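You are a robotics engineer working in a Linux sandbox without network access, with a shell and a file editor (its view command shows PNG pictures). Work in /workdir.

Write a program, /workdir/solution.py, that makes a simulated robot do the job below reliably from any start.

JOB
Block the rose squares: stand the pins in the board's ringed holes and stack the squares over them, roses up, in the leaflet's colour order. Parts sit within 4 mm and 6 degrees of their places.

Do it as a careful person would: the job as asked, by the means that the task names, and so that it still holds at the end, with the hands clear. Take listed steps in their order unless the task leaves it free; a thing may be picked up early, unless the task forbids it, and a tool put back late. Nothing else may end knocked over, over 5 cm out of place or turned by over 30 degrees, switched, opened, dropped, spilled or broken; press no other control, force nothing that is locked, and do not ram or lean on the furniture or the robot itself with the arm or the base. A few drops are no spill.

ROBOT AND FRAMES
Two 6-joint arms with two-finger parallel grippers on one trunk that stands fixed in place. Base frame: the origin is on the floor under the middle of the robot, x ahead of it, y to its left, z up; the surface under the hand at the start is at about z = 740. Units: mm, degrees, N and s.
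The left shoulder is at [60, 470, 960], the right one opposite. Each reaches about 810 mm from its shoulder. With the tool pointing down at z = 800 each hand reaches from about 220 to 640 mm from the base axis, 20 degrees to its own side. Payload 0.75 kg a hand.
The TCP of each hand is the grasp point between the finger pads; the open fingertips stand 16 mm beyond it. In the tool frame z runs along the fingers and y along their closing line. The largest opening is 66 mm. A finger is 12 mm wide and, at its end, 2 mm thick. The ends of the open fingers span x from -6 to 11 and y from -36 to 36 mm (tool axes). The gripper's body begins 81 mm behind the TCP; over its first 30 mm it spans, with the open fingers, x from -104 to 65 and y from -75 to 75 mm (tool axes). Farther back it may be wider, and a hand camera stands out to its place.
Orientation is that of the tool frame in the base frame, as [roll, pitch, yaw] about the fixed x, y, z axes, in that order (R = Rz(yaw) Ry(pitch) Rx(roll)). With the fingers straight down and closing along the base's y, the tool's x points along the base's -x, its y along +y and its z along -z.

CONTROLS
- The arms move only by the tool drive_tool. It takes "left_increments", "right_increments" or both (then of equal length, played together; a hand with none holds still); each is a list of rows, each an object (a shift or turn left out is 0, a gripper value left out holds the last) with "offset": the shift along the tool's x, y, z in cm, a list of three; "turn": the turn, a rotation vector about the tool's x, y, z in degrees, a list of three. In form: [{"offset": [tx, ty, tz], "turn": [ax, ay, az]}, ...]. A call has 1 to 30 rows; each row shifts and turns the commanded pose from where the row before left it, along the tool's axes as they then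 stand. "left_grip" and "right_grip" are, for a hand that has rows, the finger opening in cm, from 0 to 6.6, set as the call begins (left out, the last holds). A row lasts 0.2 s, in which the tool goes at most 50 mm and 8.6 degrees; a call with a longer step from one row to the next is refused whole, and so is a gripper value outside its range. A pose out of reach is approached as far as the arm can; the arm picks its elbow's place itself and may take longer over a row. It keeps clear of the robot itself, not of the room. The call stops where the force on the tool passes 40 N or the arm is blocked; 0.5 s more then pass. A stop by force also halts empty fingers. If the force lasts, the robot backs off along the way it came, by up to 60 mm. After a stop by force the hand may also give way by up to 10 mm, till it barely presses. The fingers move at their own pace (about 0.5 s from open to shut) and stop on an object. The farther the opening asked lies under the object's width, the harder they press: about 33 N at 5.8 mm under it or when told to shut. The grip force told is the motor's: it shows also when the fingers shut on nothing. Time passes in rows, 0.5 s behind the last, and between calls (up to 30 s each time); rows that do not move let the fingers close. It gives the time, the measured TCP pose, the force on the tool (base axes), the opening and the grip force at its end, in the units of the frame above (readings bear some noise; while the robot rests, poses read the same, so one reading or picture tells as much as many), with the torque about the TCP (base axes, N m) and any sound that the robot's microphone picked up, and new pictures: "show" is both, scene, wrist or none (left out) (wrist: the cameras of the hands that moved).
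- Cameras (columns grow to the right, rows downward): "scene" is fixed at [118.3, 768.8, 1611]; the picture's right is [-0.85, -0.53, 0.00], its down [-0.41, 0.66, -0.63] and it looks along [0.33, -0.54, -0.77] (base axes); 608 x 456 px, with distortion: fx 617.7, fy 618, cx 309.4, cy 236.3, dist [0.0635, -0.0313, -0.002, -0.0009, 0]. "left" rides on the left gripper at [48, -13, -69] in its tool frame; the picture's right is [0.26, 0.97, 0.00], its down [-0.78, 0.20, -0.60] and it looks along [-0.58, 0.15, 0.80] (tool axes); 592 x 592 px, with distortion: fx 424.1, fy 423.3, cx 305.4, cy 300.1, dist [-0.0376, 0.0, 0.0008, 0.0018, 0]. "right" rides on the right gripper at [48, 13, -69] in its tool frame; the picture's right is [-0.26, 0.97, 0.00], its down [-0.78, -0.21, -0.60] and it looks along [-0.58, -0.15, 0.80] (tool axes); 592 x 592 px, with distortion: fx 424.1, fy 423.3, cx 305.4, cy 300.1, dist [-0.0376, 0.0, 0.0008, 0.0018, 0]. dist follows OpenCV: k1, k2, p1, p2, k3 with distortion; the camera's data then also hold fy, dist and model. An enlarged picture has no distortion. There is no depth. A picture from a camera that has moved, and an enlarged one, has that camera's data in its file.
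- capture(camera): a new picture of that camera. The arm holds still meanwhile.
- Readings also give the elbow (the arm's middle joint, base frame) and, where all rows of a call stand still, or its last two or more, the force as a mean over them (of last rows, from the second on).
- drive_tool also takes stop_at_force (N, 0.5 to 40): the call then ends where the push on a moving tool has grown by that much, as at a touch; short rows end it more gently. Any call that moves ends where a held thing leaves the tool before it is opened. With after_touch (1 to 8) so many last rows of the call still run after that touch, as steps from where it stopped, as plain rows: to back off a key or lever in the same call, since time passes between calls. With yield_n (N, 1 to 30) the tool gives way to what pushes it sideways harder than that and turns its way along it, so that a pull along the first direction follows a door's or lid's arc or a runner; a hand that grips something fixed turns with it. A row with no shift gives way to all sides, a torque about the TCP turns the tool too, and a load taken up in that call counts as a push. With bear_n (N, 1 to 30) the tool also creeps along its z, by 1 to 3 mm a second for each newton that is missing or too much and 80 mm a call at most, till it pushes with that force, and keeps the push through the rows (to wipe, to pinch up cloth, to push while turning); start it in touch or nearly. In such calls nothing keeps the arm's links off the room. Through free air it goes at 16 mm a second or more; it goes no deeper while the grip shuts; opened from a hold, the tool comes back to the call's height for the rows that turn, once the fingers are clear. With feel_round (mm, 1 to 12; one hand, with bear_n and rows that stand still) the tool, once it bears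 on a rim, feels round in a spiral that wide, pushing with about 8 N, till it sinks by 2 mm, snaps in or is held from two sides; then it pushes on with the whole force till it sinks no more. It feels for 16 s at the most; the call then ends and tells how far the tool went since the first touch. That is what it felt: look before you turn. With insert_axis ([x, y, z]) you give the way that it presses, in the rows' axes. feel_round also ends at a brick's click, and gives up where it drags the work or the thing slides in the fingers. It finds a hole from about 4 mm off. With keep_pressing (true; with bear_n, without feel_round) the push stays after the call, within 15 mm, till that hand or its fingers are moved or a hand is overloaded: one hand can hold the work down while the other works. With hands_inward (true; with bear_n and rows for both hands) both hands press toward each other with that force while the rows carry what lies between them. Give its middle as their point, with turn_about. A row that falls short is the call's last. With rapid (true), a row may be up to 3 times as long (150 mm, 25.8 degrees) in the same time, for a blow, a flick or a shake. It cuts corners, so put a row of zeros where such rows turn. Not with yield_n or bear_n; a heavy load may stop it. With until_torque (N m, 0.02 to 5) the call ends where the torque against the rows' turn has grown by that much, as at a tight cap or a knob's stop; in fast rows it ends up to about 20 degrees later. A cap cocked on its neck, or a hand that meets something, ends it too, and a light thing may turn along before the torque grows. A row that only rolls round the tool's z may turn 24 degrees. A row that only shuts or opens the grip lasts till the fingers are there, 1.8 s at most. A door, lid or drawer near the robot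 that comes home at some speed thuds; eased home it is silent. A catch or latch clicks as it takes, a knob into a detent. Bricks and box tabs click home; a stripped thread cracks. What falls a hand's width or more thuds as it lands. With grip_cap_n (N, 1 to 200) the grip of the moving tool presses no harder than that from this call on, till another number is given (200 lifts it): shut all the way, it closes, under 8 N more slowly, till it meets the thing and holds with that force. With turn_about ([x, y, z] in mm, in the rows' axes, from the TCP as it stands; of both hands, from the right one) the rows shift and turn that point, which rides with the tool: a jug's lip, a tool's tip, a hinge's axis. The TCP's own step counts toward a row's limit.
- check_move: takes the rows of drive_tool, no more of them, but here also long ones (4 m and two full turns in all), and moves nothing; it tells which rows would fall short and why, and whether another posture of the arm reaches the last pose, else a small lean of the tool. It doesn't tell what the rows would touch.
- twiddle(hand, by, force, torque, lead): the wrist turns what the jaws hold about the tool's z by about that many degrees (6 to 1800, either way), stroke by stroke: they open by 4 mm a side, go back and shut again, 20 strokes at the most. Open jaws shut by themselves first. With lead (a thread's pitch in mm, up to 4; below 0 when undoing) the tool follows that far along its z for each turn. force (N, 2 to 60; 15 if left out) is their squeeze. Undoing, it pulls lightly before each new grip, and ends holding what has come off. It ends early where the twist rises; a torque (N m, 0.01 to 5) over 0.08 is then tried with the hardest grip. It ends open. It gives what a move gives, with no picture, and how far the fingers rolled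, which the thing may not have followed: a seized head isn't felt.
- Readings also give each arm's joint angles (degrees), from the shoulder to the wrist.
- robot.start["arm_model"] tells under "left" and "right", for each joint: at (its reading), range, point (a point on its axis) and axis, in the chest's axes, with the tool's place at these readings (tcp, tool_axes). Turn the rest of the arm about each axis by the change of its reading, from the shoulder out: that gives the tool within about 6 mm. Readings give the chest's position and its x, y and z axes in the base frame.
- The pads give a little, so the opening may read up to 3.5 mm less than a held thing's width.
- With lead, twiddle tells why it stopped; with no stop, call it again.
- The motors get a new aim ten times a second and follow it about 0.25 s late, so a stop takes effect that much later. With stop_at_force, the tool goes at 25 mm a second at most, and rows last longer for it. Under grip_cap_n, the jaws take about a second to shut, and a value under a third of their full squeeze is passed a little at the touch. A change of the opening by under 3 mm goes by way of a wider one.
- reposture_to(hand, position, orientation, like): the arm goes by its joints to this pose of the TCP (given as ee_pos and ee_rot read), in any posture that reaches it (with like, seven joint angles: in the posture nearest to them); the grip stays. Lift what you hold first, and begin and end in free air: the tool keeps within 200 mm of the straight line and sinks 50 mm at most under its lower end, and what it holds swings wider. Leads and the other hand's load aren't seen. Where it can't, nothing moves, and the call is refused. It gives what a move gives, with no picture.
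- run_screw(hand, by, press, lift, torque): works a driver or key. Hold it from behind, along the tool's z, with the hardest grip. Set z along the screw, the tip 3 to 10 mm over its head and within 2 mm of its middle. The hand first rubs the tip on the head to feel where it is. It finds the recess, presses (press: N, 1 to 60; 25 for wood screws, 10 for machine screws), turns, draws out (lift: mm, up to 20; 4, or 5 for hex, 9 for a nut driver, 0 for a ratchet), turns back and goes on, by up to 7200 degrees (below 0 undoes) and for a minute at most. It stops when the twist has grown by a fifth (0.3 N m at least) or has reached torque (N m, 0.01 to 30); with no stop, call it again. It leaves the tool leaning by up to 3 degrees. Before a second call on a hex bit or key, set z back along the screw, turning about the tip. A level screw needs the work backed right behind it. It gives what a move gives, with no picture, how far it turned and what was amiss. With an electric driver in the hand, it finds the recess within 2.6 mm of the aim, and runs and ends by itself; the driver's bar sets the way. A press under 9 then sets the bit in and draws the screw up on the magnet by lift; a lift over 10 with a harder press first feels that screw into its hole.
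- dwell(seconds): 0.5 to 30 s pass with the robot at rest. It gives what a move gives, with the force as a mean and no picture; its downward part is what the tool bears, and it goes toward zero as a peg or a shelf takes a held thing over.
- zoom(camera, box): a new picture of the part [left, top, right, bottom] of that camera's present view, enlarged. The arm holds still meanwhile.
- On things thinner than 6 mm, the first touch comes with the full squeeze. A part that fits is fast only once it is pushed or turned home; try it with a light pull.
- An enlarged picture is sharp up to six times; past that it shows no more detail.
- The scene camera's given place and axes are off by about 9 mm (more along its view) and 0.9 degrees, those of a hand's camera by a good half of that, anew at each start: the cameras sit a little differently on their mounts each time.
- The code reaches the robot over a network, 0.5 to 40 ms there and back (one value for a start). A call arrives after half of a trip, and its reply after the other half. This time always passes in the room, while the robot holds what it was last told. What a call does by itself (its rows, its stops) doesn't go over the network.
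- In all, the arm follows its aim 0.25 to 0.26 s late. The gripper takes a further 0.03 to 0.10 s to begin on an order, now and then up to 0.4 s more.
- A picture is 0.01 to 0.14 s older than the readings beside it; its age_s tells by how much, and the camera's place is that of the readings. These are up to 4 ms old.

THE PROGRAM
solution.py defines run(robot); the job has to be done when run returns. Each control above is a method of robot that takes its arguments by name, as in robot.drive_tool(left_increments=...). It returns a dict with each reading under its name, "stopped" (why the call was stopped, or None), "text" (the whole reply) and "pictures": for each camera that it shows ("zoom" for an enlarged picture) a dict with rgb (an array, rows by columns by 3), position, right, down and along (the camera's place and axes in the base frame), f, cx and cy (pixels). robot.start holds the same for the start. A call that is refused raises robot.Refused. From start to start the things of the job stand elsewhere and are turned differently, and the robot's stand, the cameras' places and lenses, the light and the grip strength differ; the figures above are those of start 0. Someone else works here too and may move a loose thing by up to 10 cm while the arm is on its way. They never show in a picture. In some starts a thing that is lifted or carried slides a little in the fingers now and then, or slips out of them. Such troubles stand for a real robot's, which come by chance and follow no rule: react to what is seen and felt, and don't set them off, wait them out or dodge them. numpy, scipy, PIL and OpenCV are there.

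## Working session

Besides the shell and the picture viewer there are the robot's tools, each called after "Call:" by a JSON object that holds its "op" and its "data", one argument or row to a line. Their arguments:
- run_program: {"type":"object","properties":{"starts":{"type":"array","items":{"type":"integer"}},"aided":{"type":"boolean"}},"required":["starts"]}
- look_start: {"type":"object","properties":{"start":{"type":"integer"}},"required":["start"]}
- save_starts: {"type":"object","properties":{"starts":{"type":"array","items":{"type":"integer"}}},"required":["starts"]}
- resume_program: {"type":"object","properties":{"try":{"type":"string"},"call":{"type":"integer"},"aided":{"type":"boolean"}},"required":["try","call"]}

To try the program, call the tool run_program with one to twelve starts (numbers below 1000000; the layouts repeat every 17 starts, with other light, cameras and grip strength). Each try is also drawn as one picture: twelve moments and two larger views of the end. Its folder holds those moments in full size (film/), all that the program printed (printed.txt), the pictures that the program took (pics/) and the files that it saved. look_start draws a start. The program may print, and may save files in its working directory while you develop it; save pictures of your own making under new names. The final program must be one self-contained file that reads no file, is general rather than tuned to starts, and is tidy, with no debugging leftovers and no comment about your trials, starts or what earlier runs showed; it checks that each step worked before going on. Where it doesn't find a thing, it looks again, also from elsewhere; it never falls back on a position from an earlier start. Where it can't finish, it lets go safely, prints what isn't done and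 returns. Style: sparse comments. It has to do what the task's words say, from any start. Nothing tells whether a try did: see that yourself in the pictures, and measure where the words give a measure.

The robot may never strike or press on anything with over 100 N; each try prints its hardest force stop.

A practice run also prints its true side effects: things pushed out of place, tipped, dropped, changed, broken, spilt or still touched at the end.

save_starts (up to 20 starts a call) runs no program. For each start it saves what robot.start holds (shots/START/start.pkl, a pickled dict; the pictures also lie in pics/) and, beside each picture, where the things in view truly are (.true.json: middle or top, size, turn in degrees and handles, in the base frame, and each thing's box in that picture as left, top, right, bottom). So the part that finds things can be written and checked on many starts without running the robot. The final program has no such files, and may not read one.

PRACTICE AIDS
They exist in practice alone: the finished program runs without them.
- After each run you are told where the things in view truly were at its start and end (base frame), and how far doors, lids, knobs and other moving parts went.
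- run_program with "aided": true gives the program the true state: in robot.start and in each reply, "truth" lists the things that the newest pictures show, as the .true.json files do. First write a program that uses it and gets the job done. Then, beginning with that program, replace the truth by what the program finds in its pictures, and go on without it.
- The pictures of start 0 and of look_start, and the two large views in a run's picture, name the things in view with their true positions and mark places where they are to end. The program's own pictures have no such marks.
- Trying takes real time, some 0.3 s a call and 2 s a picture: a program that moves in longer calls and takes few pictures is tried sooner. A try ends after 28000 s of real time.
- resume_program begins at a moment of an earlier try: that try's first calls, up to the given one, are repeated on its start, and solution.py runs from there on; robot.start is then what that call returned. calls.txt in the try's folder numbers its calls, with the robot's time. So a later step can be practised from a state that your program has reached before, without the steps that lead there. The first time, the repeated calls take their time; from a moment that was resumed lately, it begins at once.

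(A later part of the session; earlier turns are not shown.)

Call:
{"op": "run_program", "data": {
  "starts": [0,4],
  "aided": true
}}

```text
start 0: the program ran to its end; ended at 199 s after 160 calls; force stops 0; side effects: none; picture: runs/015_start0/film.png
truly, at the start (base frame, mm): blocking board middle [524.0, 151.0, 752.0], turned 179.0 degrees; blocking pin middle [304.0, 206.0, 789.0], turned -97.0 degrees; blocking pin middle [339.0, 201.0, 789.0], turned -97.0 degrees; blocking pin middle [299.0, 166.0, 789.0], turned -97.0 degrees; blocking pin middle [334.0, 161.0, 789.0], turned -97.0 degrees; large rose square middle [357.0, 409.0, 747.0], turned 87.0 degrees; large rose square middle [515.0, -69.0, 747.0], turned 151.0 degrees; large rose square middle [552.0, 332.0, 747.0], turned -145.0 degrees; large rose square middle [333.0, -56.0, 747.0], turned -85.0 degrees; blocking pin middle [293.0, 126.0, 789.0], turned -97.0 degrees; blocking pin middle [329.0, 122.0, 789.0], turned -97.0 degrees; blocking pin middle [288.0, 87.0, 789.0], turned -97.0 degrees; blocking pin middle [324.0, 82.0, 789.0], turned -97.0 degrees; small rose square middle [352.0, -235.0, 747.0], turned 138.0 degrees; small rose square middle [638.0, 495.0, 747.0], turned 133.0 degrees; small rose square middle [609.0, -226.0, 747.0], turned 118.0 degrees
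truly, at the end (base frame, mm): blocking board middle [524.0, 151.0, 752.0], turned 179.0 degrees; blocking pin middle [633.0, 109.0, 789.0], turned -76.0 degrees; blocking pin middle [554.0, 112.0, 790.0], turned -84.0 degrees; blocking pin middle [633.0, 190.0, 790.0], turned -73.0 degrees; blocking pin middle [337.0, 162.0, 788.0], turned -98.0 degrees; large rose square middle [357.0, 409.0, 747.0], turned 87.0 degrees; large rose square middle [515.0, -69.0, 747.0], turned 151.0 degrees; large rose square middle [552.0, 332.0, 747.0], turned -145.0 degrees; large rose square middle [333.0, -56.0, 747.0], turned -85.0 degrees; blocking pin middle [294.0, 126.0, 788.0], turned -98.0 degrees; blocking pin middle [329.0, 121.0, 788.0], turned -98.0 degrees; blocking pin middle [290.0, 88.0, 788.0], turned -98.0 degrees; blocking pin middle [326.0, 83.0, 788.0], turned -98.0 degrees; small rose square middle [352.0, -235.0, 747.0], turned 138.0 degrees; small rose square middle [638.0, 495.0, 747.0], turned 133.0 degrees; small rose square middle [609.0, -226.0, 747.0], turned 118.0 degrees
1 1 1 0 pin failed [-30. -40.  25.]

start 4: the program crashed; ended at 457 s after 364 calls; force stops 0; side effects: blocking teal is still touched; picture: runs/015_start4/film.png
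truly, at the start (base frame, mm): blocking board middle [582.0, 178.0, 752.0], turned -84.0 degrees; blocking pin middle [356.0, 182.0, 789.0], turned -83.0 degrees; blocking pin middle [392.0, 187.0, 789.0], turned -83.0 degrees; blocking pin middle [362.0, 142.0, 789.0], turned -83.0 degrees; blocking pin middle [397.0, 147.0, 789.0], turned -83.0 degrees; large rose square middle [494.0, 411.0, 747.0], turned -86.0 degrees; large rose square middle [605.0, -42.0, 747.0], turned -80.0 degrees; large rose square middle [634.0, 394.0, 747.0], turned -107.0 degrees; large rose square middle [405.0, -37.0, 747.0], turned -98.0 degrees; blocking pin middle [367.0, 103.0, 789.0], turned -83.0 degrees; blocking pin middle [402.0, 107.0, 789.0], turned -83.0 degrees; blocking pin middle [372.0, 63.0, 789.0], turned -83.0 degrees; blocking pin middle [407.0, 68.0, 789.0], turned -83.0 degrees; small rose square middle [457.0, -197.0, 747.0], turned -129.0 degrees; small rose square middle [366.0, 452.0, 747.0], turned 177.0 degrees; small rose square middle [678.0, -234.0, 747.0], turned 73.0 degrees
truly, at the end (base frame, mm): blocking board middle [582.0, 178.0, 752.0], turned -84.0 degrees; blocking pin middle [620.0, 213.0, 789.0], turned -68.0 degrees; blocking pin middle [609.0, 292.0, 790.0], turned -61.0 degrees; blocking pin middle [538.0, 203.0, 789.0], turned -69.0 degrees; blocking pin middle [530.0, 283.0, 789.0], turned -64.0 degrees; large rose square middle [572.0, 247.0, 828.0], turned -83.0 degrees; large rose square middle [605.0, -42.0, 747.0], turned -80.0 degrees; large rose square middle [634.0, 394.0, 747.0], turned -107.0 degrees; large rose square middle [410.0, -47.0, 747.0], turned -99.0 degrees; blocking pin middle [610.0, 91.0, 790.0],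 turned -75.0 degrees; blocking pin middle [604.0, 150.0, 790.0], turned -86.0 degrees; blocking pin middle [551.0, 84.0, 789.0], turned -80.0 degrees; blocking pin middle [545.0, 144.0, 789.0], turned -74.0 degrees; small rose square middle [457.0, -197.0, 747.0], turned -129.0 degrees; small rose square middle [366.0, 452.0, 747.0], turned 177.0 degrees; small rose square middle [678.0, -234.0, 747.0], turned 73.0 degrees
1 1 1 1 1 1 1 1 
Traceback (most recent call last):
  File "solution.py", line 1302, in run
    TAG[0]=q.name;n=len(LOG);way,E=s.stack(q)
                                   ~~~~~~~^^^
  File "solution.py", line 1242, in stack
    self.thread(square, way, lean)
    ~~~~~~~~~~~^^^^^^^^^^^^^^^^^^^
  File "solution.py", line 1206, in thread
    self.check_hold(arm, square)
    ~~~~~~~~~~~~~~~^^^^^^^^^^^^^
  File "solution.py", line 1164, in check_hold
    raise Trouble(f"the {square.name} square is not in the hand")
<run_path>.Trouble: the teal square is not in the hand
```

```bash
cd /workdir && ls && wc -l src/*.py && cat src/a_geom.py src/b_cam.py src/c_things.py
```

```text
dev
pics
runs
shots
solution.py
src
start0
   99 src/a_geom.py
   74 src/b_cam.py
  149 src/c_things.py
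   87 src/d_board.py
   51 src/d_pinview.py
   73 src/e_hand.py
  257 src/f_arm.py
   97 src/g_job.py
  121 src/h_pins.py
  237 src/i_squares.py
 1245 total
"""Stand the pins in the blocking board and stack the rose squares over them."""
import itertools

import cv2
import numpy as np
from scipy.optimize import least_squares
from scipy.spatial.transform import Rotation

UP = np.array([0.0, 0.0, 1.0])
TABLE = 740.0
DECK = 25.0
PIN_LENGTH, PIN_RADIUS, HOLE_DEPTH = 85.0, 2.5, 18.3
STANDING = PIN_LENGTH - HOLE_DEPTH
PIN_TOP = TABLE + DECK + STANDING


# ---------------------------------------------------------------- geometry

def norm(v, axis=None):
    return np.linalg.norm(v, axis=axis)


def turn(vector):
    return cv2.Rodrigues(np.radians(np.asarray(vector, float)))[0]


def turn_of(R):
    return Rotation.from_matrix(R[:3, :3]).as_rotvec(degrees=True)


def pose(R=np.eye(3), p=(0, 0, 0)):
    T = np.eye(4)
    T[:3, :3], T[:3, 3] = R, p
    return T


def flat_pose(x, y, z, yaw):
    return pose(turn([0, 0, yaw]), [x, y, z])


def nudge(six):
    return pose(turn(six[3:6]), six[:3])


def inverse(T):
    return pose(T[:3, :3].T, -T[:3, :3].T @ T[:3, 3])


def carry(T, points):
    return np.asarray(points, float) @ T[:3, :3].T + T[:3, 3]


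def shifted(T, by):
    return pose(T[:3, :3], T[:3, 3] + by)


def bearing(v):
    return np.degrees(np.arctan2(v[1], v[0]))


def yaw_of(T):
    return bearing(T[:2, 0])


def lean_of(axis):
    return np.degrees(np.arccos(np.clip(axis[2] / norm(axis), -1, 1)))


def wrap(angle, period=360.0):
    return (angle + period / 2) % period - period / 2


def levelled(T):
    return flat_pose(*T[:3, 3], yaw_of(T))


def blend(A, B, share):
    R = turn(share * turn_of(B[:3, :3] @ A[:3, :3].T)) @ A[:3, :3]
    return pose(R, A[:3, 3] + share * (B[:3, 3] - A[:3, 3]))


def hand_axes(heading, tilt):
    """Fingers down, then swung by tilt towards the heading; the closing line stays level."""
    return turn([0, 0, heading]) @ turn([0, -tilt, 0]) @ np.diag([-1.0, 1.0, -1.0])


def heading_of(T):
    return bearing(T[:2, 1]) - 90


def hand_at(point, heading, tilt, pad):
    R = hand_axes(heading, tilt)
    return pose(R, point - R @ pad)


class Trouble(Exception):
    pass


# ---------------------------------------------------------------- pictures

def white_of(rgb):
    pixels = rgb.reshape(-1, 3)[::7].astype(float)
    top = pixels.max(1)
    pixels = pixels[(top > 80) & (top < 250) & (pixels.min(1) > 0.7 * top)]
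    return np.median(pixels / pixels.mean(1, keepdims=True), 0) if len(pixels) > 200 else np.ones(3)


def sample(image, pixels):
    pixels = np.clip(pixels, -1e4, 1e4).astype(np.float32)
    return cv2.remap(image, pixels[..., 0], pixels[..., 1], cv2.INTER_LINEAR, borderValue=0)


def chroma(rgb):
    r, g, b = np.moveaxis(np.log(rgb + 12), -1, 0)
    return np.stack([r - g, b - (r + g) / 2], -1)


class View:
    """A picture with its lens and the best known pose of its camera."""

    def __init__(self, picture, white=1.0):
        self.rgb = np.ascontiguousarray(picture["rgb"] / white, np.float32)
        self.open = np.ones(self.rgb.shape[:2], np.float32)
        u, _, vt = np.linalg.svd(np.array([picture["right"], picture["down"], picture["along"]], float).T)
        self.pose = pose(u @ vt, picture["position"])
        self.K = np.array([[picture["f"], 0, picture["cx"]],
                           [0, picture.get("fy", picture["f"]), picture["cy"]], [0, 0, 1.0]])
        self.dist = np.array(picture.get("dist", np.zeros(5)), float)

    @property
    def eye(self):
        return self.pose[:3, 3]

    def project(self, local):
        z = np.maximum(local[..., 2], 1e-3)
        x, y = local[..., 0] / z, local[..., 1] / z
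        k1, k2, p1, p2, k3 = self.dist
        r = np.minimum(x * x + y * y, 1.5)
        gain = 1 + r * (k1 + r * (k2 + r * k3))
        u = x * gain + 2 * p1 * x * y + p2 * (r + 2 * x * x)
        v = y * gain + p1 * (r + 2 * y * y) + 2 * p2 * x * y
        return np.stack([self.K[0, 0] * u + self.K[0, 2], self.K[1, 1] * v + self.K[1, 2]], -1)

    def pixels(self, points):
        return self.project(carry(inverse(self.pose), points))

    def rays(self, pixels):
        flat = cv2.undistortPoints(np.asarray(pixels, float).reshape(-1, 1, 2), self.K, self.dist)
        return np.c_[flat.reshape(-1, 2), np.ones(len(flat))] @ self.pose[:3, :3].T

    def cover(self, points):
        """Mark what a convex body hides."""
        local = carry(inverse(self.pose), points)
        hull = cv2.convexHull(self.project(local[local[:, 2] > 5]).astype(np.int32))
        cv2.fillConvexPoly(self.open, hull, 0)
        cv2.polylines(self.open, [hull], True, 0, int(self.K[0, 0] / 60))

    def plan(self, frame, half, scale, image=None):
        """The picture laid flat on the xy plane of a frame, at scale pixels a millimetre."""
        xs, ys = (np.arange(-h * scale, h * scale + 1) / scale for h in half)
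        T = inverse(self.pose) @ frame
        local = xs[None, :, None] * T[:3, 0] + ys[:, None, None] * T[:3, 1] + T[:3, 3]
        return sample(self.rgb if image is None else image, self.project(local))

    def locate(self, points, pixels, guess):
        """The pose of a thing whose points lie at these pixels."""
        T = inverse(self.pose) @ guess
        r, t = cv2.solvePnPRefineLM(np.ascontiguousarray(points), np.ascontiguousarray(pixels), self.K,
                                    self.dist, cv2.Rodrigues(T[:3, :3])[0], T[:3, 3:].copy())
        return self.pose @ pose(cv2.Rodrigues(r)[0], t.ravel())


# ---------------------------------------------------------------- flat things

class Slab:
    """A rectangular thing of one colour. Its frame lies at the middle of its underside."""

    def __init__(self, name, half, thickness, hue, saturation, band=None, eyelets=()):
        self.name, self.half, self.thickness = name, np.array(half, float), thickness
        self.hue, self.saturation, self.band = hue, saturation, band
        self.period = 90 if half[0] == half[1] else 180
        points, normals = [], []
        for k, sign in itertools.product((0, 1), (-1, 1)):
            out, along = sign * np.eye(3)[k], np.eye(3)[1 - k]
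            for s in np.linspace(-1, 1, 30) * (half[1 - k] - 7):
                points.append(out * half[k] + s * along)
                normals.append(out)
        for eyelet, angle in itertools.product(eyelets, range(0, 360, 30)):
            out = turn([0, 0, angle])[0]
            points.append(eyelet - EYELET * out)
            normals.append(out)
        self.points, self.normals = np.array(points), np.array(normals)
        self.pose = None

    def likeness(self, view):
        """1 where the picture has this thing's colour, -1 where it has not."""
        hue, saturation, _ = cv2.split(cv2.cvtColor(cv2.GaussianBlur(view.rgb, (0, 0), 0.8) + 6, cv2.COLOR_RGB2HSV))
        (hue_from, hue_to), (low, high) = self.hue, self.saturation
        inside = np.minimum(((hue_to - hue_from) / 2 - abs(wrap(hue - (hue_from + hue_to) / 2))) / 2,
                            np.minimum(saturation - low, high - saturation) / 0.04)
        return np.clip(inside, -1, 1).astype(np.float32)

    def spot(self, view, around, half):
        """Search a region of the table: the best match (0 to 1) and its pose."""
        scale, half = 0.4, np.ceil(np.array(half) / 5) * 5
        frame = pose(p=[*around[:2], TABLE + 0.7 * self.thickness])
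        plan = view.plan(frame, half, scale, self.likeness(view) * view.open)
        reach = int((norm(self.half) + 30) * scale)
        y, x = np.mgrid[-reach:reach + 1, -reach:reach + 1] / scale
        best = (-1, None)
        for yaw in np.arange(0, self.period, 5 if self.band is None else 7.5):
            local = np.stack([x, y], -1) @ turn([0, 0, yaw])[:2, :2]
            beyond = (abs(local) - self.half).max(-1)
            own = (beyond < 0) & (beyond > -(self.band or 25))
            other = (beyond > 2 + self.thickness / 4) & (beyond < 10 + self.thickness / 2)
            if self.band:
                other |= (beyond < -self.band - 3) & (beyond > -self.band - 10)
            match = cv2.filter2D(plan, -1, own / own.sum() - other / other.sum(), borderType=cv2.BORDER_CONSTANT)
            _, score, _, at = cv2.minMaxLoc(match)
            if score / 2 > best[0]:
                best = (score / 2, flat_pose(*(frame[:2, 3] + np.array(at) / scale - half), TABLE, yaw))
        return best

    def match(self, view, T):
        """From 0 to 1: how much more of this thing's colour shows just inside its outline than outside."""
        rim, normals = self.points[:120] + self.thickness * UP, self.normals[:120]
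        far = np.einsum("ij,ij->i", carry(inverse(T), view.eye) - rim, normals) < 0
        pixels = view.pixels(carry(T, np.array([rim - 5 * normals, rim + 5 * normals - np.outer(~far, self.thickness * UP)])))
        seen = sample(view.open, pixels).min(0) > 0.99
        inner, outer = sample(self.likeness(view), pixels)[:, seen]
        return (inner - outer).sum() / 2 / max(seen.sum(), 10)

    def gaps(self, half, centres, yaw):
        """The gaps between this thing and a rectangle laid at each of some places."""
        own, other = self.pose[:2, :2], turn([0, 0, yaw])[:2, :2]
        axes = np.c_[own, other]
        return (abs((centres - self.pose[:2, 3]) @ axes) - self.half @ abs(own.T @ axes) - half @ abs(other.T @ axes)).max(1)

    def edges(self, view, T, reach, colour):
        """Where the outline truly lies, within reach of where a pose puts it."""
        eye = carry(inverse(T), view.eye)
        near = np.einsum("ij,ij->i", eye - self.points, self.normals) > 0
        points = self.points + np.where(near, 0, self.thickness)[:, None] * UP
        step = max(0.2, reach / 15)
        offsets, width = np.arange(-23, 24) * step, 8
        pixels = view.pixels(carry(T, points[:, None] + offsets[:, None] * self.normals[:, None]))
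        seen = sample(view.open, pixels) > 0.99
        gap = norm(chroma(sample(view.rgb, pixels)) - colour, -1)
        sums = np.pad(np.cumsum(np.minimum(gap, 0.45), 1), ((0, 0), (1, 0)))
        inner, outer = (sums[:, width:-width] - sums[:, :-2 * width]), (sums[:, 2 * width:] - sums[:, width:-width])
        rows, at = np.arange(len(points)), (outer - inner).argmax(1)
        window = at[:, None] + np.arange(2 * width)
        profile = gap[rows[:, None], window]
        low, high = np.median(profile[:, :5], 1), np.median(profile[:, -4:], 1)
        good = seen[rows[:, None], window].all(1) & (high - low > 0.15) & (low < 0.36) & (at > 0) & (at < 31)
        share = np.clip((high[:, None] - profile) / np.maximum(high - low, 0.01)[:, None], 0, 1)
        found = offsets[at] + (share.sum(1) - 0.5) * step
        places = carry(T, points + found[:, None] * self.normals)
        return points[good], self.normals[good], places[good], seen[:, 15:32].all(1).sum()

    def fit(self, view, guess, spread, reaches=(6, 3, 2)):
        """Fit the outline, keeping to about spread (mm and degrees) of the guess: the pose, or None."""
        likeness, x, T = self.likeness(view) * view.open, np.zeros(6), guess
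        for reach in reaches:
            inside = view.pixels(carry(T, self.points - 6 * self.normals + self.thickness * UP))[None]
            own = sample(likeness, inside) > 0
            if own.sum() < 12:
                return None
            colour = np.median(chroma(sample(view.rgb, inside))[own], 0)
            points, normals, places, seen = self.edges(view, T, reach, colour)
            if len(points) < 20:
                return None
            planes = np.cross(places - view.eye, np.cross(UP, normals) @ T[:3, :3].T)
            planes /= norm(planes, 1)[:, None]

            def misfit(x):
                return np.einsum("ij,ij->i", carry(guess @ nudge(x), points) - view.eye, planes)

            for _ in range(5):
                error = misfit(x)
                J = np.array([misfit(x + 0.01 * e) - error for e in np.eye(6)]).T / 0.01
                weights = 0.5 / (1 + (error / (0.25 * reach)) ** 2) ** 2
                A = J.T @ (J * weights[:, None]) + np.diag(np.power(spread, -2.0))
                x -= np.linalg.solve(A, J.T @ (weights * error) + x / np.square(spread))
            T = guess @ nudge(x)
        fitting = abs(misfit(x)) < 0.8 + norm(T[:3, 3] - view.eye) / view.K[0, 0]
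        self.support = fitting.sum(), seen, np.sqrt(np.diag(np.linalg.inv(A)))
        sure = np.sqrt(np.diag(np.linalg.inv(A)))[[0, 1, 5]].max() < 1.5
        return T if sure and fitting.sum() > max(20, 0.4 * seen) else None


def square(name, size, hue, saturation):
    half, band = {"large": (50.0, 12.5), "small": (40.0, 15.0)}[size]
    thing = Slab(name, (half, half), 3.0, hue, saturation, band, corners(half - 10, half - 10))
    thing.size = size
    return thing


def corners(x, y):
    return np.array([[-x, -y, 0], [-x, y, 0], [x, -y, 0], [x, y, 0]], float)


def leaflet_order():
    return [square("teal", "large", (165, 200), (0.25, 2)), square("blue", "small", (205, 240), (0.3, 2)),
            square("yellow", "large", (37, 58), (0.45, 2)), square("orange", "small", (10, 30), (0.55, 2)),
            square("purple", "large", (258, 298), (0.25, 2)), square("green", "small", (90, 135), (0.25, 2)),
            square("pink", "large", (325, 358), (0.22, 0.62))]


def make_board():
    return Slab("board", (130, 80), DECK, (28, 44), (0.35, 0.75))


def make_holder():
    return Slab("pin block", (80, 33), DECK, (2, 29), (0.2, 0.66))


EYELET = 4.6
SLOTS = np.array([[x, y, DECK] for x in (-60, -20, 20, 60) for y in (-18, 18)])
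```

```bash
cd /workdir && cat src/d_board.py src/d_pinview.py src/e_hand.py src/f_arm.py
```

```text
# ---------------------------------------------------------------- the board's holes

HOLES = np.array([[x, y, DECK] for x in range(-110, 111, 20) for y in range(-60, 61, 20)])
RINGS = {"large": corners(40, 40) + [-70, 0, DECK], "small": corners(30, 30) + [60, -10, DECK]}
CHAMFER = 0.7


def hole_pixels(view, board, window):
    scale, deck = 3, board @ pose(p=DECK * UP)
    plan, seen = view.plan(deck, (130, 80), scale), view.plan(deck, (130, 80), scale, view.open)
    grey = np.log(plan[..., 0] + plan[..., 1] + 8)
    radius = np.hypot(*np.mgrid[-15:16, -15:16]) / scale
    core, rim = (radius < 2.6).astype(np.float32), ((radius > 3.2) & (radius < 4.4)).astype(np.float32)
    darkness = cv2.filter2D(grey, -1, rim / rim.sum() - core / core.sum())
    angles, radii = np.arange(16) * np.pi / 8, np.arange(1.2, 4.6, 0.1)
    spokes = np.c_[np.cos(angles), np.sin(angles)]
    w, points, places = int(window * scale), [], []
    for hole in HOLES:
        j, i = ((hole[:2] + [130, 80]) * scale).astype(int)
        patch = darkness[i - w:i + w + 1, j - w:j + w + 1]
        di, dj = np.unravel_index(patch.argmax(), patch.shape)
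        if patch[di, dj] < 0.17 or min(di, dj) == 0 or max(di, dj) == 2 * w or seen[i, j] < 1:
            continue
        middle = np.array([j + dj - w, i + di - w])
        profile = sample(grey, middle + scale * spokes[:, None] * radii[None, :, None])
        around = profile[:, -6:].mean(1)
        red, green, blue = plan[middle[1] - 14:middle[1] + 15, middle[0] - 14:middle[0] + 15].mean((0, 1))
        if np.ptp(around) > 0.45 or blue > 0.75 * red or not 0.6 * red < green < 0.95 * red:
            continue
        rise = np.maximum(np.diff(np.exp(profile - around[:, None]), axis=1), 0) ** 3
        edge = rise @ (radii[:-1] + 0.05) / (rise.sum(1) + 1e-12)
        points.append(hole - CHAMFER * UP)
        places.append([*(middle / scale - [130, 80] + spokes.T @ edge / 8), 0])
    return np.array(points), view.pixels(carry(deck, np.reshape(places, (-1, 3))))


def track_board(view, board, windows=(6, 2.5, 1.5)):
    """Fit the grid of holes from a guess good to a few millimetres: (pose, points, pixels) or None."""
    for window in windows:
        points, pixels = hole_pixels(view, board, window)
        for _ in range(3):
            if len(points) < 10 or np.linalg.svd(points - points.mean(0))[1][1] < 30:
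                return None
            board = view.locate(points, pixels, board)
            error = norm(view.pixels(carry(board, points)) - pixels, 1)
            good = error < max(2.5 * np.median(error), 0.5)
            points, pixels = points[good], pixels[good]
    millimetres = np.median(error) * norm(board[:3, 3] - view.eye) / view.K[0, 0]
    return (board, points, pixels) if millimetres < 0.45 and lean_of(board[:3, 2]) < 10 else None


def trim_board(view, board):
    """Correct a nearly right pose of the board by the holes in view, however few: the pose, or None."""
    x = np.zeros(4)

    def misses(x):
        return view.pixels(carry(board @ flat_pose(*x), points)) - pixels

    for window in (6, 2):
        points, pixels = hole_pixels(view, board @ flat_pose(*x), window)
        if len(points) < 3:
            return None
        x = least_squares(lambda x: np.r_[misses(x).ravel(), x / [12, 12, 3, 1.5]], x,
                          loss="soft_l1", f_scale=0.5, max_nfev=20).x
    return board @ flat_pose(*x) if (norm(misses(x), 1) < 1.5).sum() >= max(3, 0.6 * len(points)) else None


def rings_seen(view, board):
    """How many of the red and blue rings show where they belong."""
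    angles = np.arange(12) * np.pi / 6
    circle = np.c_[np.cos(angles), np.sin(angles), 0 * angles]
    points = np.vstack(list(RINGS.values()))
    ring, wood = (np.median(chroma(sample(view.rgb, view.pixels(carry(board, points[:, None] + r * circle)))), 1)
                  for r in (6.3, 10))
    return ((ring - wood)[:4, 0] > 0.25).sum() + ((ring - wood)[4:, 1] > 0.5).sum()


def find_bare_board(view, slab, guess):
    """From a rough pose: the outline, then the holes, then by the rings which way round it lies."""
    outline = slab.fit(view, guess, (20, 20, 15, 4, 4, 10), (15, 10, 6, 4))
    for flip in (0, 180) if outline is not None else ():
        found = track_board(view, outline @ flat_pose(0, 0, 0, flip))
        if found and rings_seen(view, found[0]) >= 3:
            return found
    return None


# ---------------------------------------------------------------- pins in pictures

def grain(view):
    """The way the edges run, in doubled angles. Steel mirrors its surroundings, so faint edges count too."""
    smooth = cv2.GaussianBlur(np.log(view.rgb + 25), (0, 0), 1.0)
    slope = cv2.Sobel(smooth, -1, 1, 0) / 8 + 1j * cv2.Sobel(smooth, -1, 0, 1) / 8
    field = view.open * (slope ** 2).sum(2) / ((abs(slope) ** 2).sum(2) + 0.02 ** 2)
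    return np.dstack([field.real, field.imag]).astype(np.float32)


def pin_scores(view, end, base, ends, bare):
    """How well a pin's pointed end and its shaft show, for each place of the end; with their shares in view."""
    axis = (end - base) / norm(end - base)
    angles = np.arange(36) * np.pi / 18
    circle = np.c_[np.cos(angles), np.sin(angles)] @ np.linalg.svd(axis[None])[2][1:]
    rings = np.vstack([end + 1.2 * circle, end - 4.5 * axis + PIN_RADIUS * circle, base + PIN_RADIUS * circle])
    hull = cv2.convexHull(view.pixels(rings).astype(np.float32))[:, 0] @ [1, 1j]
    hull = np.r_[hull, hull[0]]
    lengths = np.r_[0, np.cumsum(abs(np.diff(hull)))]
    outline = np.interp(np.linspace(0, lengths[-1], 300), lengths, hull)
    tangents = np.gradient(outline) / abs(np.gradient(outline))
    near, far = view.pixels(np.array([end, base])) @ [1, 1j]
    outward, scale = (near - far) / abs(near - far), view.K[0, 0] / norm(end - view.eye)
    beyond = near + scale * outward * (np.arange(3, 8)[:, None] + [-2.5j, 2.5j]).ravel()
    points, normals = np.r_[outline, beyond], -np.r_[tangents, np.full(len(beyond), outward)] ** 2
    back, index = ((near - points) / (near - far)).real, np.arange(len(points))
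    cap = (back < 2.5 * scale / abs(near - far)) & (index < len(outline))
    shaft = ~cap & (back < bare) & (index < len(outline)) & (index % 3 == 0)
    weights = np.c_[cap / cap.sum() - 0.04 * (index >= len(outline)), shaft / max(shaft.sum(), 1)]
    weights *= sample(view.open, np.dstack([points.real, points.imag])).T
    used = weights.any(1)
    if not used.any():
        return np.zeros((len(ends), 2)), np.zeros(2)
    places = points[used] + np.outer(view.pixels(ends) @ [1, 1j] - near, 1 - back[used])
    found = sample(grain(view), np.dstack([places.real, places.imag]))
    return (found[..., 0] * normals[used].real + found[..., 1] * normals[used].imag) @ weights[used], \
        np.maximum(weights, 0).sum(0)


def find_pin(views, end, base, reach, bare=1.0):
    """Search for a pin's free end at its height, across and along the line of sight: its place, or None."""
    across, along = (np.arange(-r, r + 0.01, 0.2) for r in reach)
    grid = np.stack(np.meshgrid(along, across, [0]), -1).reshape(-1, 3)
    ends = end + grid @ turn([0, 0, bearing(views[0].pose[:3, 2] + views[0].pose[:3, 1])]).T
    scores, shares = (sum(part) for part in zip(*(pin_scores(view, end, base, ends, bare) for view in views)))
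    best = scores.sum(1).argmax()
    cap, shaft = scores[best] / np.maximum(shares, 0.4)
    find_pin.last = cap, shaft
    return ends[best] if shaft > 0.33 and cap > 0.25 else None


# ---------------------------------------------------------------- the hand's shape

# Sections of a finger: z, its span in x, and its span in y beyond half the opening.
FINGER = np.array([[-76, -21, 19, 0, 27], [-60, -21, 19, 7, 27], [-50, -30, 26, 7, 26], [-38, -26, 18, 5.7, 24],
                   [0, -9, 11, 1.7, 9], [16, -3.5, 8.6, 0, 2]])
BODY = np.array([[[-22, -75, -95], [19, 75, -73]], [[-36, -75, -115], [30, 75, -90]],
                 [[43, -23, -94], [64, -7, -72]], [[19, -23, -92], [43, -7, -82]],
                 [[-110, -25, -138], [-36, 25, -92]]], float)


def shell(low, high, spacing):
    """Points on the faces of a box; a flat box gives its outline."""
    low, high = np.asarray(low, float), np.asarray(high, float)
    axes = [np.linspace(a, b, int(np.ceil((b - a) / spacing)) + 1) for a, b in zip(low, high)]
    points = np.stack(np.meshgrid(*axes), -1).reshape(-1, 3)
    return points[(((points == low) | (points == high)) & (high > low)).any(1)]


def finger_shell():
    rings = []
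    for z in np.arange(16, -77, -4):
        x0, x1, y0, y1 = (np.interp(z, FINGER[:, 0], column) for column in FINGER.T[1:])
        rings.append(shell([x0, y0, z], [x1, y1, z], 5))
    return np.vstack(rings)


FINGER_SHELL = finger_shell()
BODY_SHELL = np.vstack([shell(*box, 7) for box in BODY])


def hand_shell(side, opening):
    finger = FINGER_SHELL + [0, opening / 2, 0]
    return np.vstack([finger, finger * [1, -1, 1], BODY_SHELL * [1, 1 if side == "left" else -1, 1]])


def clearance(points, pins, slabs):
    """The least gap from points to upright pins, given by their tops, and to things lying on the table."""
    points, gap = points[points[:, 2] < PIN_TOP + 20], 20.0
    if not len(points):
        return gap
    for top in pins:
        away = points - top
        away[:, 2] = np.maximum(away[:, 2], 0)
        gap = min(gap, np.sqrt(np.einsum("ij,ij->i", away, away).min()) - PIN_RADIUS)
    for slab in slabs:
        local = carry(inverse(slab.pose), points)
        gap = min(gap, np.maximum((abs(local[:, :2]) - slab.half).max(1), local[:, 2] - slab.thickness).min())
    return gap


def headroom(points, pins, margin):
    """How far points may sink before they come within a margin of upright pins."""
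    room = np.inf
    for top in pins:
        near = np.square(points[:, :2] - top[:2]).sum(1) < (PIN_RADIUS + margin) ** 2
        room = min(room, points[near, 2].min(initial=np.inf) - top[2] - margin)
    return room


def fingertips(views):
    """Pixels of the open fingers' inner corners, from pictures with differing backgrounds."""
    value = cv2.GaussianBlur(np.median([view.rgb.max(2) for view in views], 0), (0, 0), 0.8)
    dark = value < 0.45 * np.median(value[:150]) + 0.55 * np.percentile(value, 12)
    _, labels, stats, middles = cv2.connectedComponentsWithStats(dark.astype(np.uint8))
    pixels = []
    for side in (-1, 1):
        label = 1 + np.argmax(stats[1:, 4] * (side * (middles[1:, 0] - value.shape[1] / 2) > 0))
        y, x = np.nonzero(labels == label)
        outermost = np.argsort(side * x + y)[:3]
        pixels.append([x[outermost].mean() - 0.7 * side, y[outermost].mean() - 0.7])
    return np.array(pixels)


# ---------------------------------------------------------------- the arms

LINKS = np.array([[0, 0, 0], [60, 0, 300], [0, 0, 200], [0, 0, 99.7], [0, 0, 104.7], [0, 0, 95.0]])
SIX = [0, 1, 3, 4, 5, 6]
TCP = np.zeros(3)
OPEN = 66.0
CRUISE = PIN_TOP + 65
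TIP_CORNERS = np.array([[8.6, -OPEN / 2, 16], [8.6, OPEN / 2, 16]])
# Degrees by which a joint's command leads it: per millimetre of the hand's lever, and against its friction.
SAG = np.array([0, 0.00273, 0.00135, 0.0025, 0.0025, 0])
DRAG, DRAG_BY_LEVER = np.array([0.14, 0.485, 0.32, 0.1, 0.15, 0.12]), np.array([0, 0.0014, 0, 0, 0, 0])


class Camera:
    def __init__(self, robot, name):
        self.robot, self.name = robot, name
        self.white = white_of(robot.start["pictures"][name]["rgb"])
        self.first = View(robot.start["pictures"][name])

    def shoot(self, box=None):
        if box is None:
            return View(self.robot.capture(camera=self.name)["pictures"][self.name], self.white)
        return View(self.robot.zoom(camera=self.name, box=box)["pictures"]["zoom"], self.white)

    def box(self, pixels, margin):
        """A square part of the picture round some pixels."""
        size = np.array(self.first.rgb.shape[1::-1])
        side = int(np.clip(np.ptp(pixels, axis=0).max() + 2 * margin, 100, size.min() - 1))
        corner = np.clip((pixels.min(0) + pixels.max(0) - side) / 2, 0, size - 1 - side).astype(int)
        return [*corner.tolist(), *(corner + side).tolist()]


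class Arm:
    """One arm. Poses are true ones: the readings corrected by the calibrated joint offsets."""

    def __init__(self, robot, side):
        self.robot, self.side, self.camera = robot, side, Camera(robot, side)
        model = robot.start["arm_model"][side]
        self.shoulder = np.add(robot.start["chest position"], model["point"][1])
        spin = [0, 0, np.sign(model["axis"][0][2])]
        self.axes = np.array([spin, [0, 1, 0], [0, 1, 0], spin, [0, 1, 0], spin])
        self.limits = np.array(model["range"])[SIX]
        self.offsets, self.shift, self.trim = np.zeros(6), np.zeros(3), np.zeros((2, 6))
        self.take(robot.start)
        self.mount = self.told_mount = inverse(self.tool) @ self.camera.first.pose
        self.command = None

    def chain(self, q):
        R, p, axes, points = np.eye(3), self.shoulder, [], []
        for axis, link, angle in zip(self.axes, LINKS, q):
            axes.append(R @ axis)
            points.append(p)
            R = R @ turn(axis * angle)
            p = p + R @ link
        return pose(R, p), np.array(axes), np.array(points)

    def forward(self, q):
        return self.chain(q)[0]

    def wrist(self, T):
        return T[:3, 3] - LINKS[4:, 2].sum() * T[:3, 2] - self.shoulder

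    def posture(self, T):
        """Joint angles for a pose, with the elbow up and the forearm rolled least; None if out of reach."""
        upper, fore = norm(LINKS[1]), LINKS[2, 2] + LINKS[3, 2]
        wrist = self.wrist(T)
        span, sign = norm(wrist), self.axes[0, 2]
        if not 170 < span < upper + fore - 7:
            return None
        crook = np.degrees(np.arctan2(LINKS[1, 0], LINKS[1, 2]))
        rise = np.degrees(np.arccos((upper ** 2 + span ** 2 - fore ** 2) / (2 * upper * span)))
        bend = 180 - np.degrees(np.arccos((upper ** 2 + fore ** 2 - span ** 2) / (2 * upper * fore)))
        slope = lean_of(wrist) - rise
        frame = turn([0, 0, bearing(wrist)]) @ turn([0, slope + bend, 0])
        z = frame.T @ T[:3, 2]
        roll = wrap(bearing(z), 180) if norm(z[:2]) > 1e-6 else 0.0
        frame = frame @ turn([0, 0, roll])
        z = frame.T @ T[:3, 2]
        pitch = bearing([z[2], z[0]])
        twist = bearing((frame @ turn([0, pitch, 0])).T @ T[:3, 0])
        q = np.array([sign * bearing(wrist), slope - crook, bend + crook, sign * roll, pitch, sign * twist])
        return q if np.all((q > self.limits[:, 0] + 6) & (q < self.limits[:, 1] - 6)) else None

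    def strain(self, T):
        """How awkward a pose is: near full stretch, or with the forearm rolled far."""
        q = self.posture(T)
        if q is None:
            return np.inf
        return max(0, norm(self.wrist(T)) - 570) / 6 + abs(q[3]) / 15 + abs(q[5]) / 60

    def radial(self, point):
        return bearing(point - self.shoulder)

    def solve(self, T, q, about=TCP, loose=False):
        """Joint angles near q that bring a point of the tool, and its axes, to those of T.

        If loose, the turn about the vertical gives way where it would cost a roll of the forearm.
        """
        q, goal, roll = np.array(q, float), carry(T, about), q[3]
        weights = np.array([3, 3, 0.2 if loose else 3])
        for _ in range(30):
            F, axes, points = self.chain(q)
            point = carry(F, about)
            J = np.vstack([np.radians(np.cross(axes, point - points).T), (weights * axes).T, 0.15 * np.eye(6)[3]])
            error = np.r_[goal - point, weights * turn_of(T[:3, :3] @ F[:3, :3].T), 0.15 * (roll - q[3])]
            step = np.linalg.solve(J.T @ J + 0.02 * np.eye(6), J.T @ error)
            q += step / max(1, abs(step).max() / 12)
            if abs(step).max() < 0.003:
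                break
        return q

    def take(self, reply):
        R = Rotation.from_euler("xyz", reply[self.side + "_ee_rot"], degrees=True).as_matrix()
        angles = np.array(reply[self.side + "_joint angles"])[SIX]
        self.q_read = self.solve(pose(R, reply[self.side + "_ee_pos"] + self.shift), angles)
        self.width, self.stopped, self.at_rest = reply[self.side + "_gripper_width"], reply["stopped"], False

    @property
    def q(self):
        return self.q_read + self.offsets

    @property
    def tool(self):
        return self.forward(self.q)

    def look(self, at=None, margin=20):
        """A picture taken at rest; with points, an enlarged one round them."""
        if not self.at_rest:
            self.take(self.robot.dwell(seconds=0.5))
            self.at_rest = True
        place = self.tool @ self.mount
        box = None if at is None else self.camera.box(self.camera.first.project(carry(inverse(place), at)), margin)
        view = self.camera.shoot(box)
        view.pose, view.q_read = place, self.q_read
        for side in (-1, 1):
            view.cover(carry(self.tool, (FINGER_SHELL + [0, self.width / 2, 0]) * [1, side, 1])[FINGER_SHELL[:, 2] > -62])
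        return view

    def aim(self, q, way=0):
        """The command that holds a posture, or brings the joints to it moving the given way."""
        T, axes, points = self.chain(q)
        lever = -np.einsum("ij,ij->i", np.cross(carry(T, [0, 0, -110]) - points, UP), axes)
        return q - self.offsets - SAG * lever + self.trim[0] + way * (DRAG + DRAG_BY_LEVER * abs(lever) + self.trim[1])

    def swing(self, q):
        """Go by the joints, through free air. This also makes the commanded pose known."""
        aim = self.aim(q, np.sign(q - self.q) * (abs(q - self.q) > 0.3))
        T = shifted(self.forward(aim), -self.shift)
        angles = Rotation.from_matrix(T[:3, :3]).as_euler("xyz", degrees=True)
        self.take(self.robot.reposture_to(hand=self.side, position=T[:3, 3].tolist(), orientation=angles.tolist(),
                                          like=np.insert(aim, 2, 0).tolist()))
        self.command = self.aim(self.q) if self.stopped else aim

    def drive(self, aims, grip=None, **options):
        """Play a list of commanded joint angles; tells whether they ran to the end."""
        rows, T = [], self.forward(self.command)
        for aim in aims:
            begin, end = T, self.forward(aim)
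            step = inverse(begin) @ end
            parts = int(max(norm(step[:3, 3]) / 48, norm(turn_of(step)) / 8.2)) + 1
            for i in range(parts):
                step = inverse(T) @ blend(begin, end, (i + 1) / parts)
                rows.append({"offset": (step[:3, 3] / 10).tolist(), "turn": turn_of(step).tolist()})
                T = T @ step
        if grip is not None:
            options[self.side + "_grip"] = grip / 10
        for first in range(0, len(rows), 30):
            self.take(self.robot.drive_tool(**{self.side + "_increments": rows[first:first + 30]}, **options))
            if self.stopped:
                self.command = self.aim(self.q)
                return False
        self.command = aims[-1]
        return True

    def move(self, T, step=25.0, about=TCP, loose=False, free=True, **options):
        """Go in a straight line, leading each joint by its friction; in free air, learn the leads."""
        q = last = first = self.q
        begin, end = self.tool, self.forward(self.solve(T, q, about, loose))
        count = int(max(norm(end[:3, 3] - begin[:3, 3]) / step, norm(turn_of(inverse(begin) @ end)) / 6)) + 1
        aims, way = [], np.zeros(6)
        for i in range(count):
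            q = self.solve(blend(begin, end, (i + 1) / count), q, about)
            moving = abs(q - last) > 0.03
            way, last = np.where(moving, np.sign(q - last), way), np.where(moving, q, last)
            aims += [self.aim(first, way)] * (i == 0) + [self.aim(q, way)]
        done = self.drive(aims + [aims[-1], self.aim(q)], **options)
        if done and free:
            error = np.clip(self.q - q, -0.5, 0.5) * (abs(self.q - first) > 0.1) * abs(way)
            self.trim = np.clip(self.trim - 0.1 * np.array([error, error * way]), [[-1.5], [-0.3]], [[1.5], [1]])
        return done

    def settle(self, T, within=0.8, about=TCP, tries=6, **how):
        for _ in range(tries):
            self.move(T, about=about, **how)
            error = carry(self.tool, about) - carry(T, about)
            twist = 0 if how.get("loose") else norm(turn_of(inverse(T) @ self.tool))
            if max(norm(error[:2]), abs(error[2]) / 1.5, twist) < within:
                return True
        return False

    def rise(self, by, **how):
        return self.move(shifted(self.tool, by * UP), loose=True, **how)

    def travel(self, q):
        """Go to a posture over the tops of the pins."""
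        if self.tool[2, 3] < CRUISE - 25:
            self.rise(CRUISE - self.tool[2, 3], step=40)
        self.swing(q)

    def grip(self, opening, **options):
        return self.drive([self.aim(self.q)] * 4, grip=opening, **options)

    def vantage(self, target, distance, tilt=0, swerve=0, lowest=PIN_TOP + 45):
        """A posture from which the camera sees a point, a little above the fingers in its picture."""
        sight = self.mount @ [0, -0.26 * distance, 0.966 * distance, 1]
        for lean in range(int(tilt), 65, 3):
            R = hand_axes(self.radial(target) + swerve, lean)
            T = pose(R, target - R @ sight[:3])
            T[2, 3] = max(T[2, 3], lowest)
            if self.posture(T) is not None and norm(self.wrist(T)) < 585:
                return self.posture(T)
        return None

    def align(self, seen, known):
        """Move this arm's frame so that a thing seen at one pose lies at the other."""
        angle = wrap(yaw_of(known) - yaw_of(seen))
        shift = known[:3, 3] - self.shoulder - turn([0, 0, angle]) @ (seen[:3, 3] - self.shoulder)
        self.offsets[0] += angle * self.axes[0, 2]
        self.shoulder, self.shift = self.shoulder + shift, self.shift + shift

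    def calibrate(self, sightings, board, tips=None):
        """Fit the joint offsets, the camera's mount and the board's pose to its holes and to the fingertips."""
        spread = np.r_[0.3, 1, 1, 3, 3, 3, 6, 6, 6, 0.6, 0.6, 0.6, 50, 50, 2, 10]
        board = flat_pose(*board[:2, 3], TABLE, yaw_of(board))

        def unpack(x):
            return x[:6], self.told_mount @ nudge(x[6:12]), shifted(board, x[12:15]) @ flat_pose(0, 0, 0, x[15])

        def misses(T, points, pixels):
            local, lens = carry(T, points), self.camera.first
            return ((lens.project(local) - pixels) * local[:, 2:] / lens.K[0, 0]).ravel()

        def misfit(x):
            offsets, mount, place = unpack(x)
            parts = [0.3 * x / spread]
            for view, points, pixels in sightings:
                T = inverse(self.forward(view.q_read + offsets) @ mount) @ place
                parts.append(misses(T, points, pixels) * 3 / len(points) ** 0.5)
            if tips is not None:
                parts.append(1.5 * misses(inverse(mount), TIP_CORNERS, tips))
            return np.concatenate(parts)

        fit = least_squares(misfit, np.zeros(16), x_scale=spread, max_nfev=30)
        self.offsets, self.mount, board = unpack(fit.x)
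        return board, norm(fit.fun[16:]) / 3 / len(sightings) ** 0.5
```

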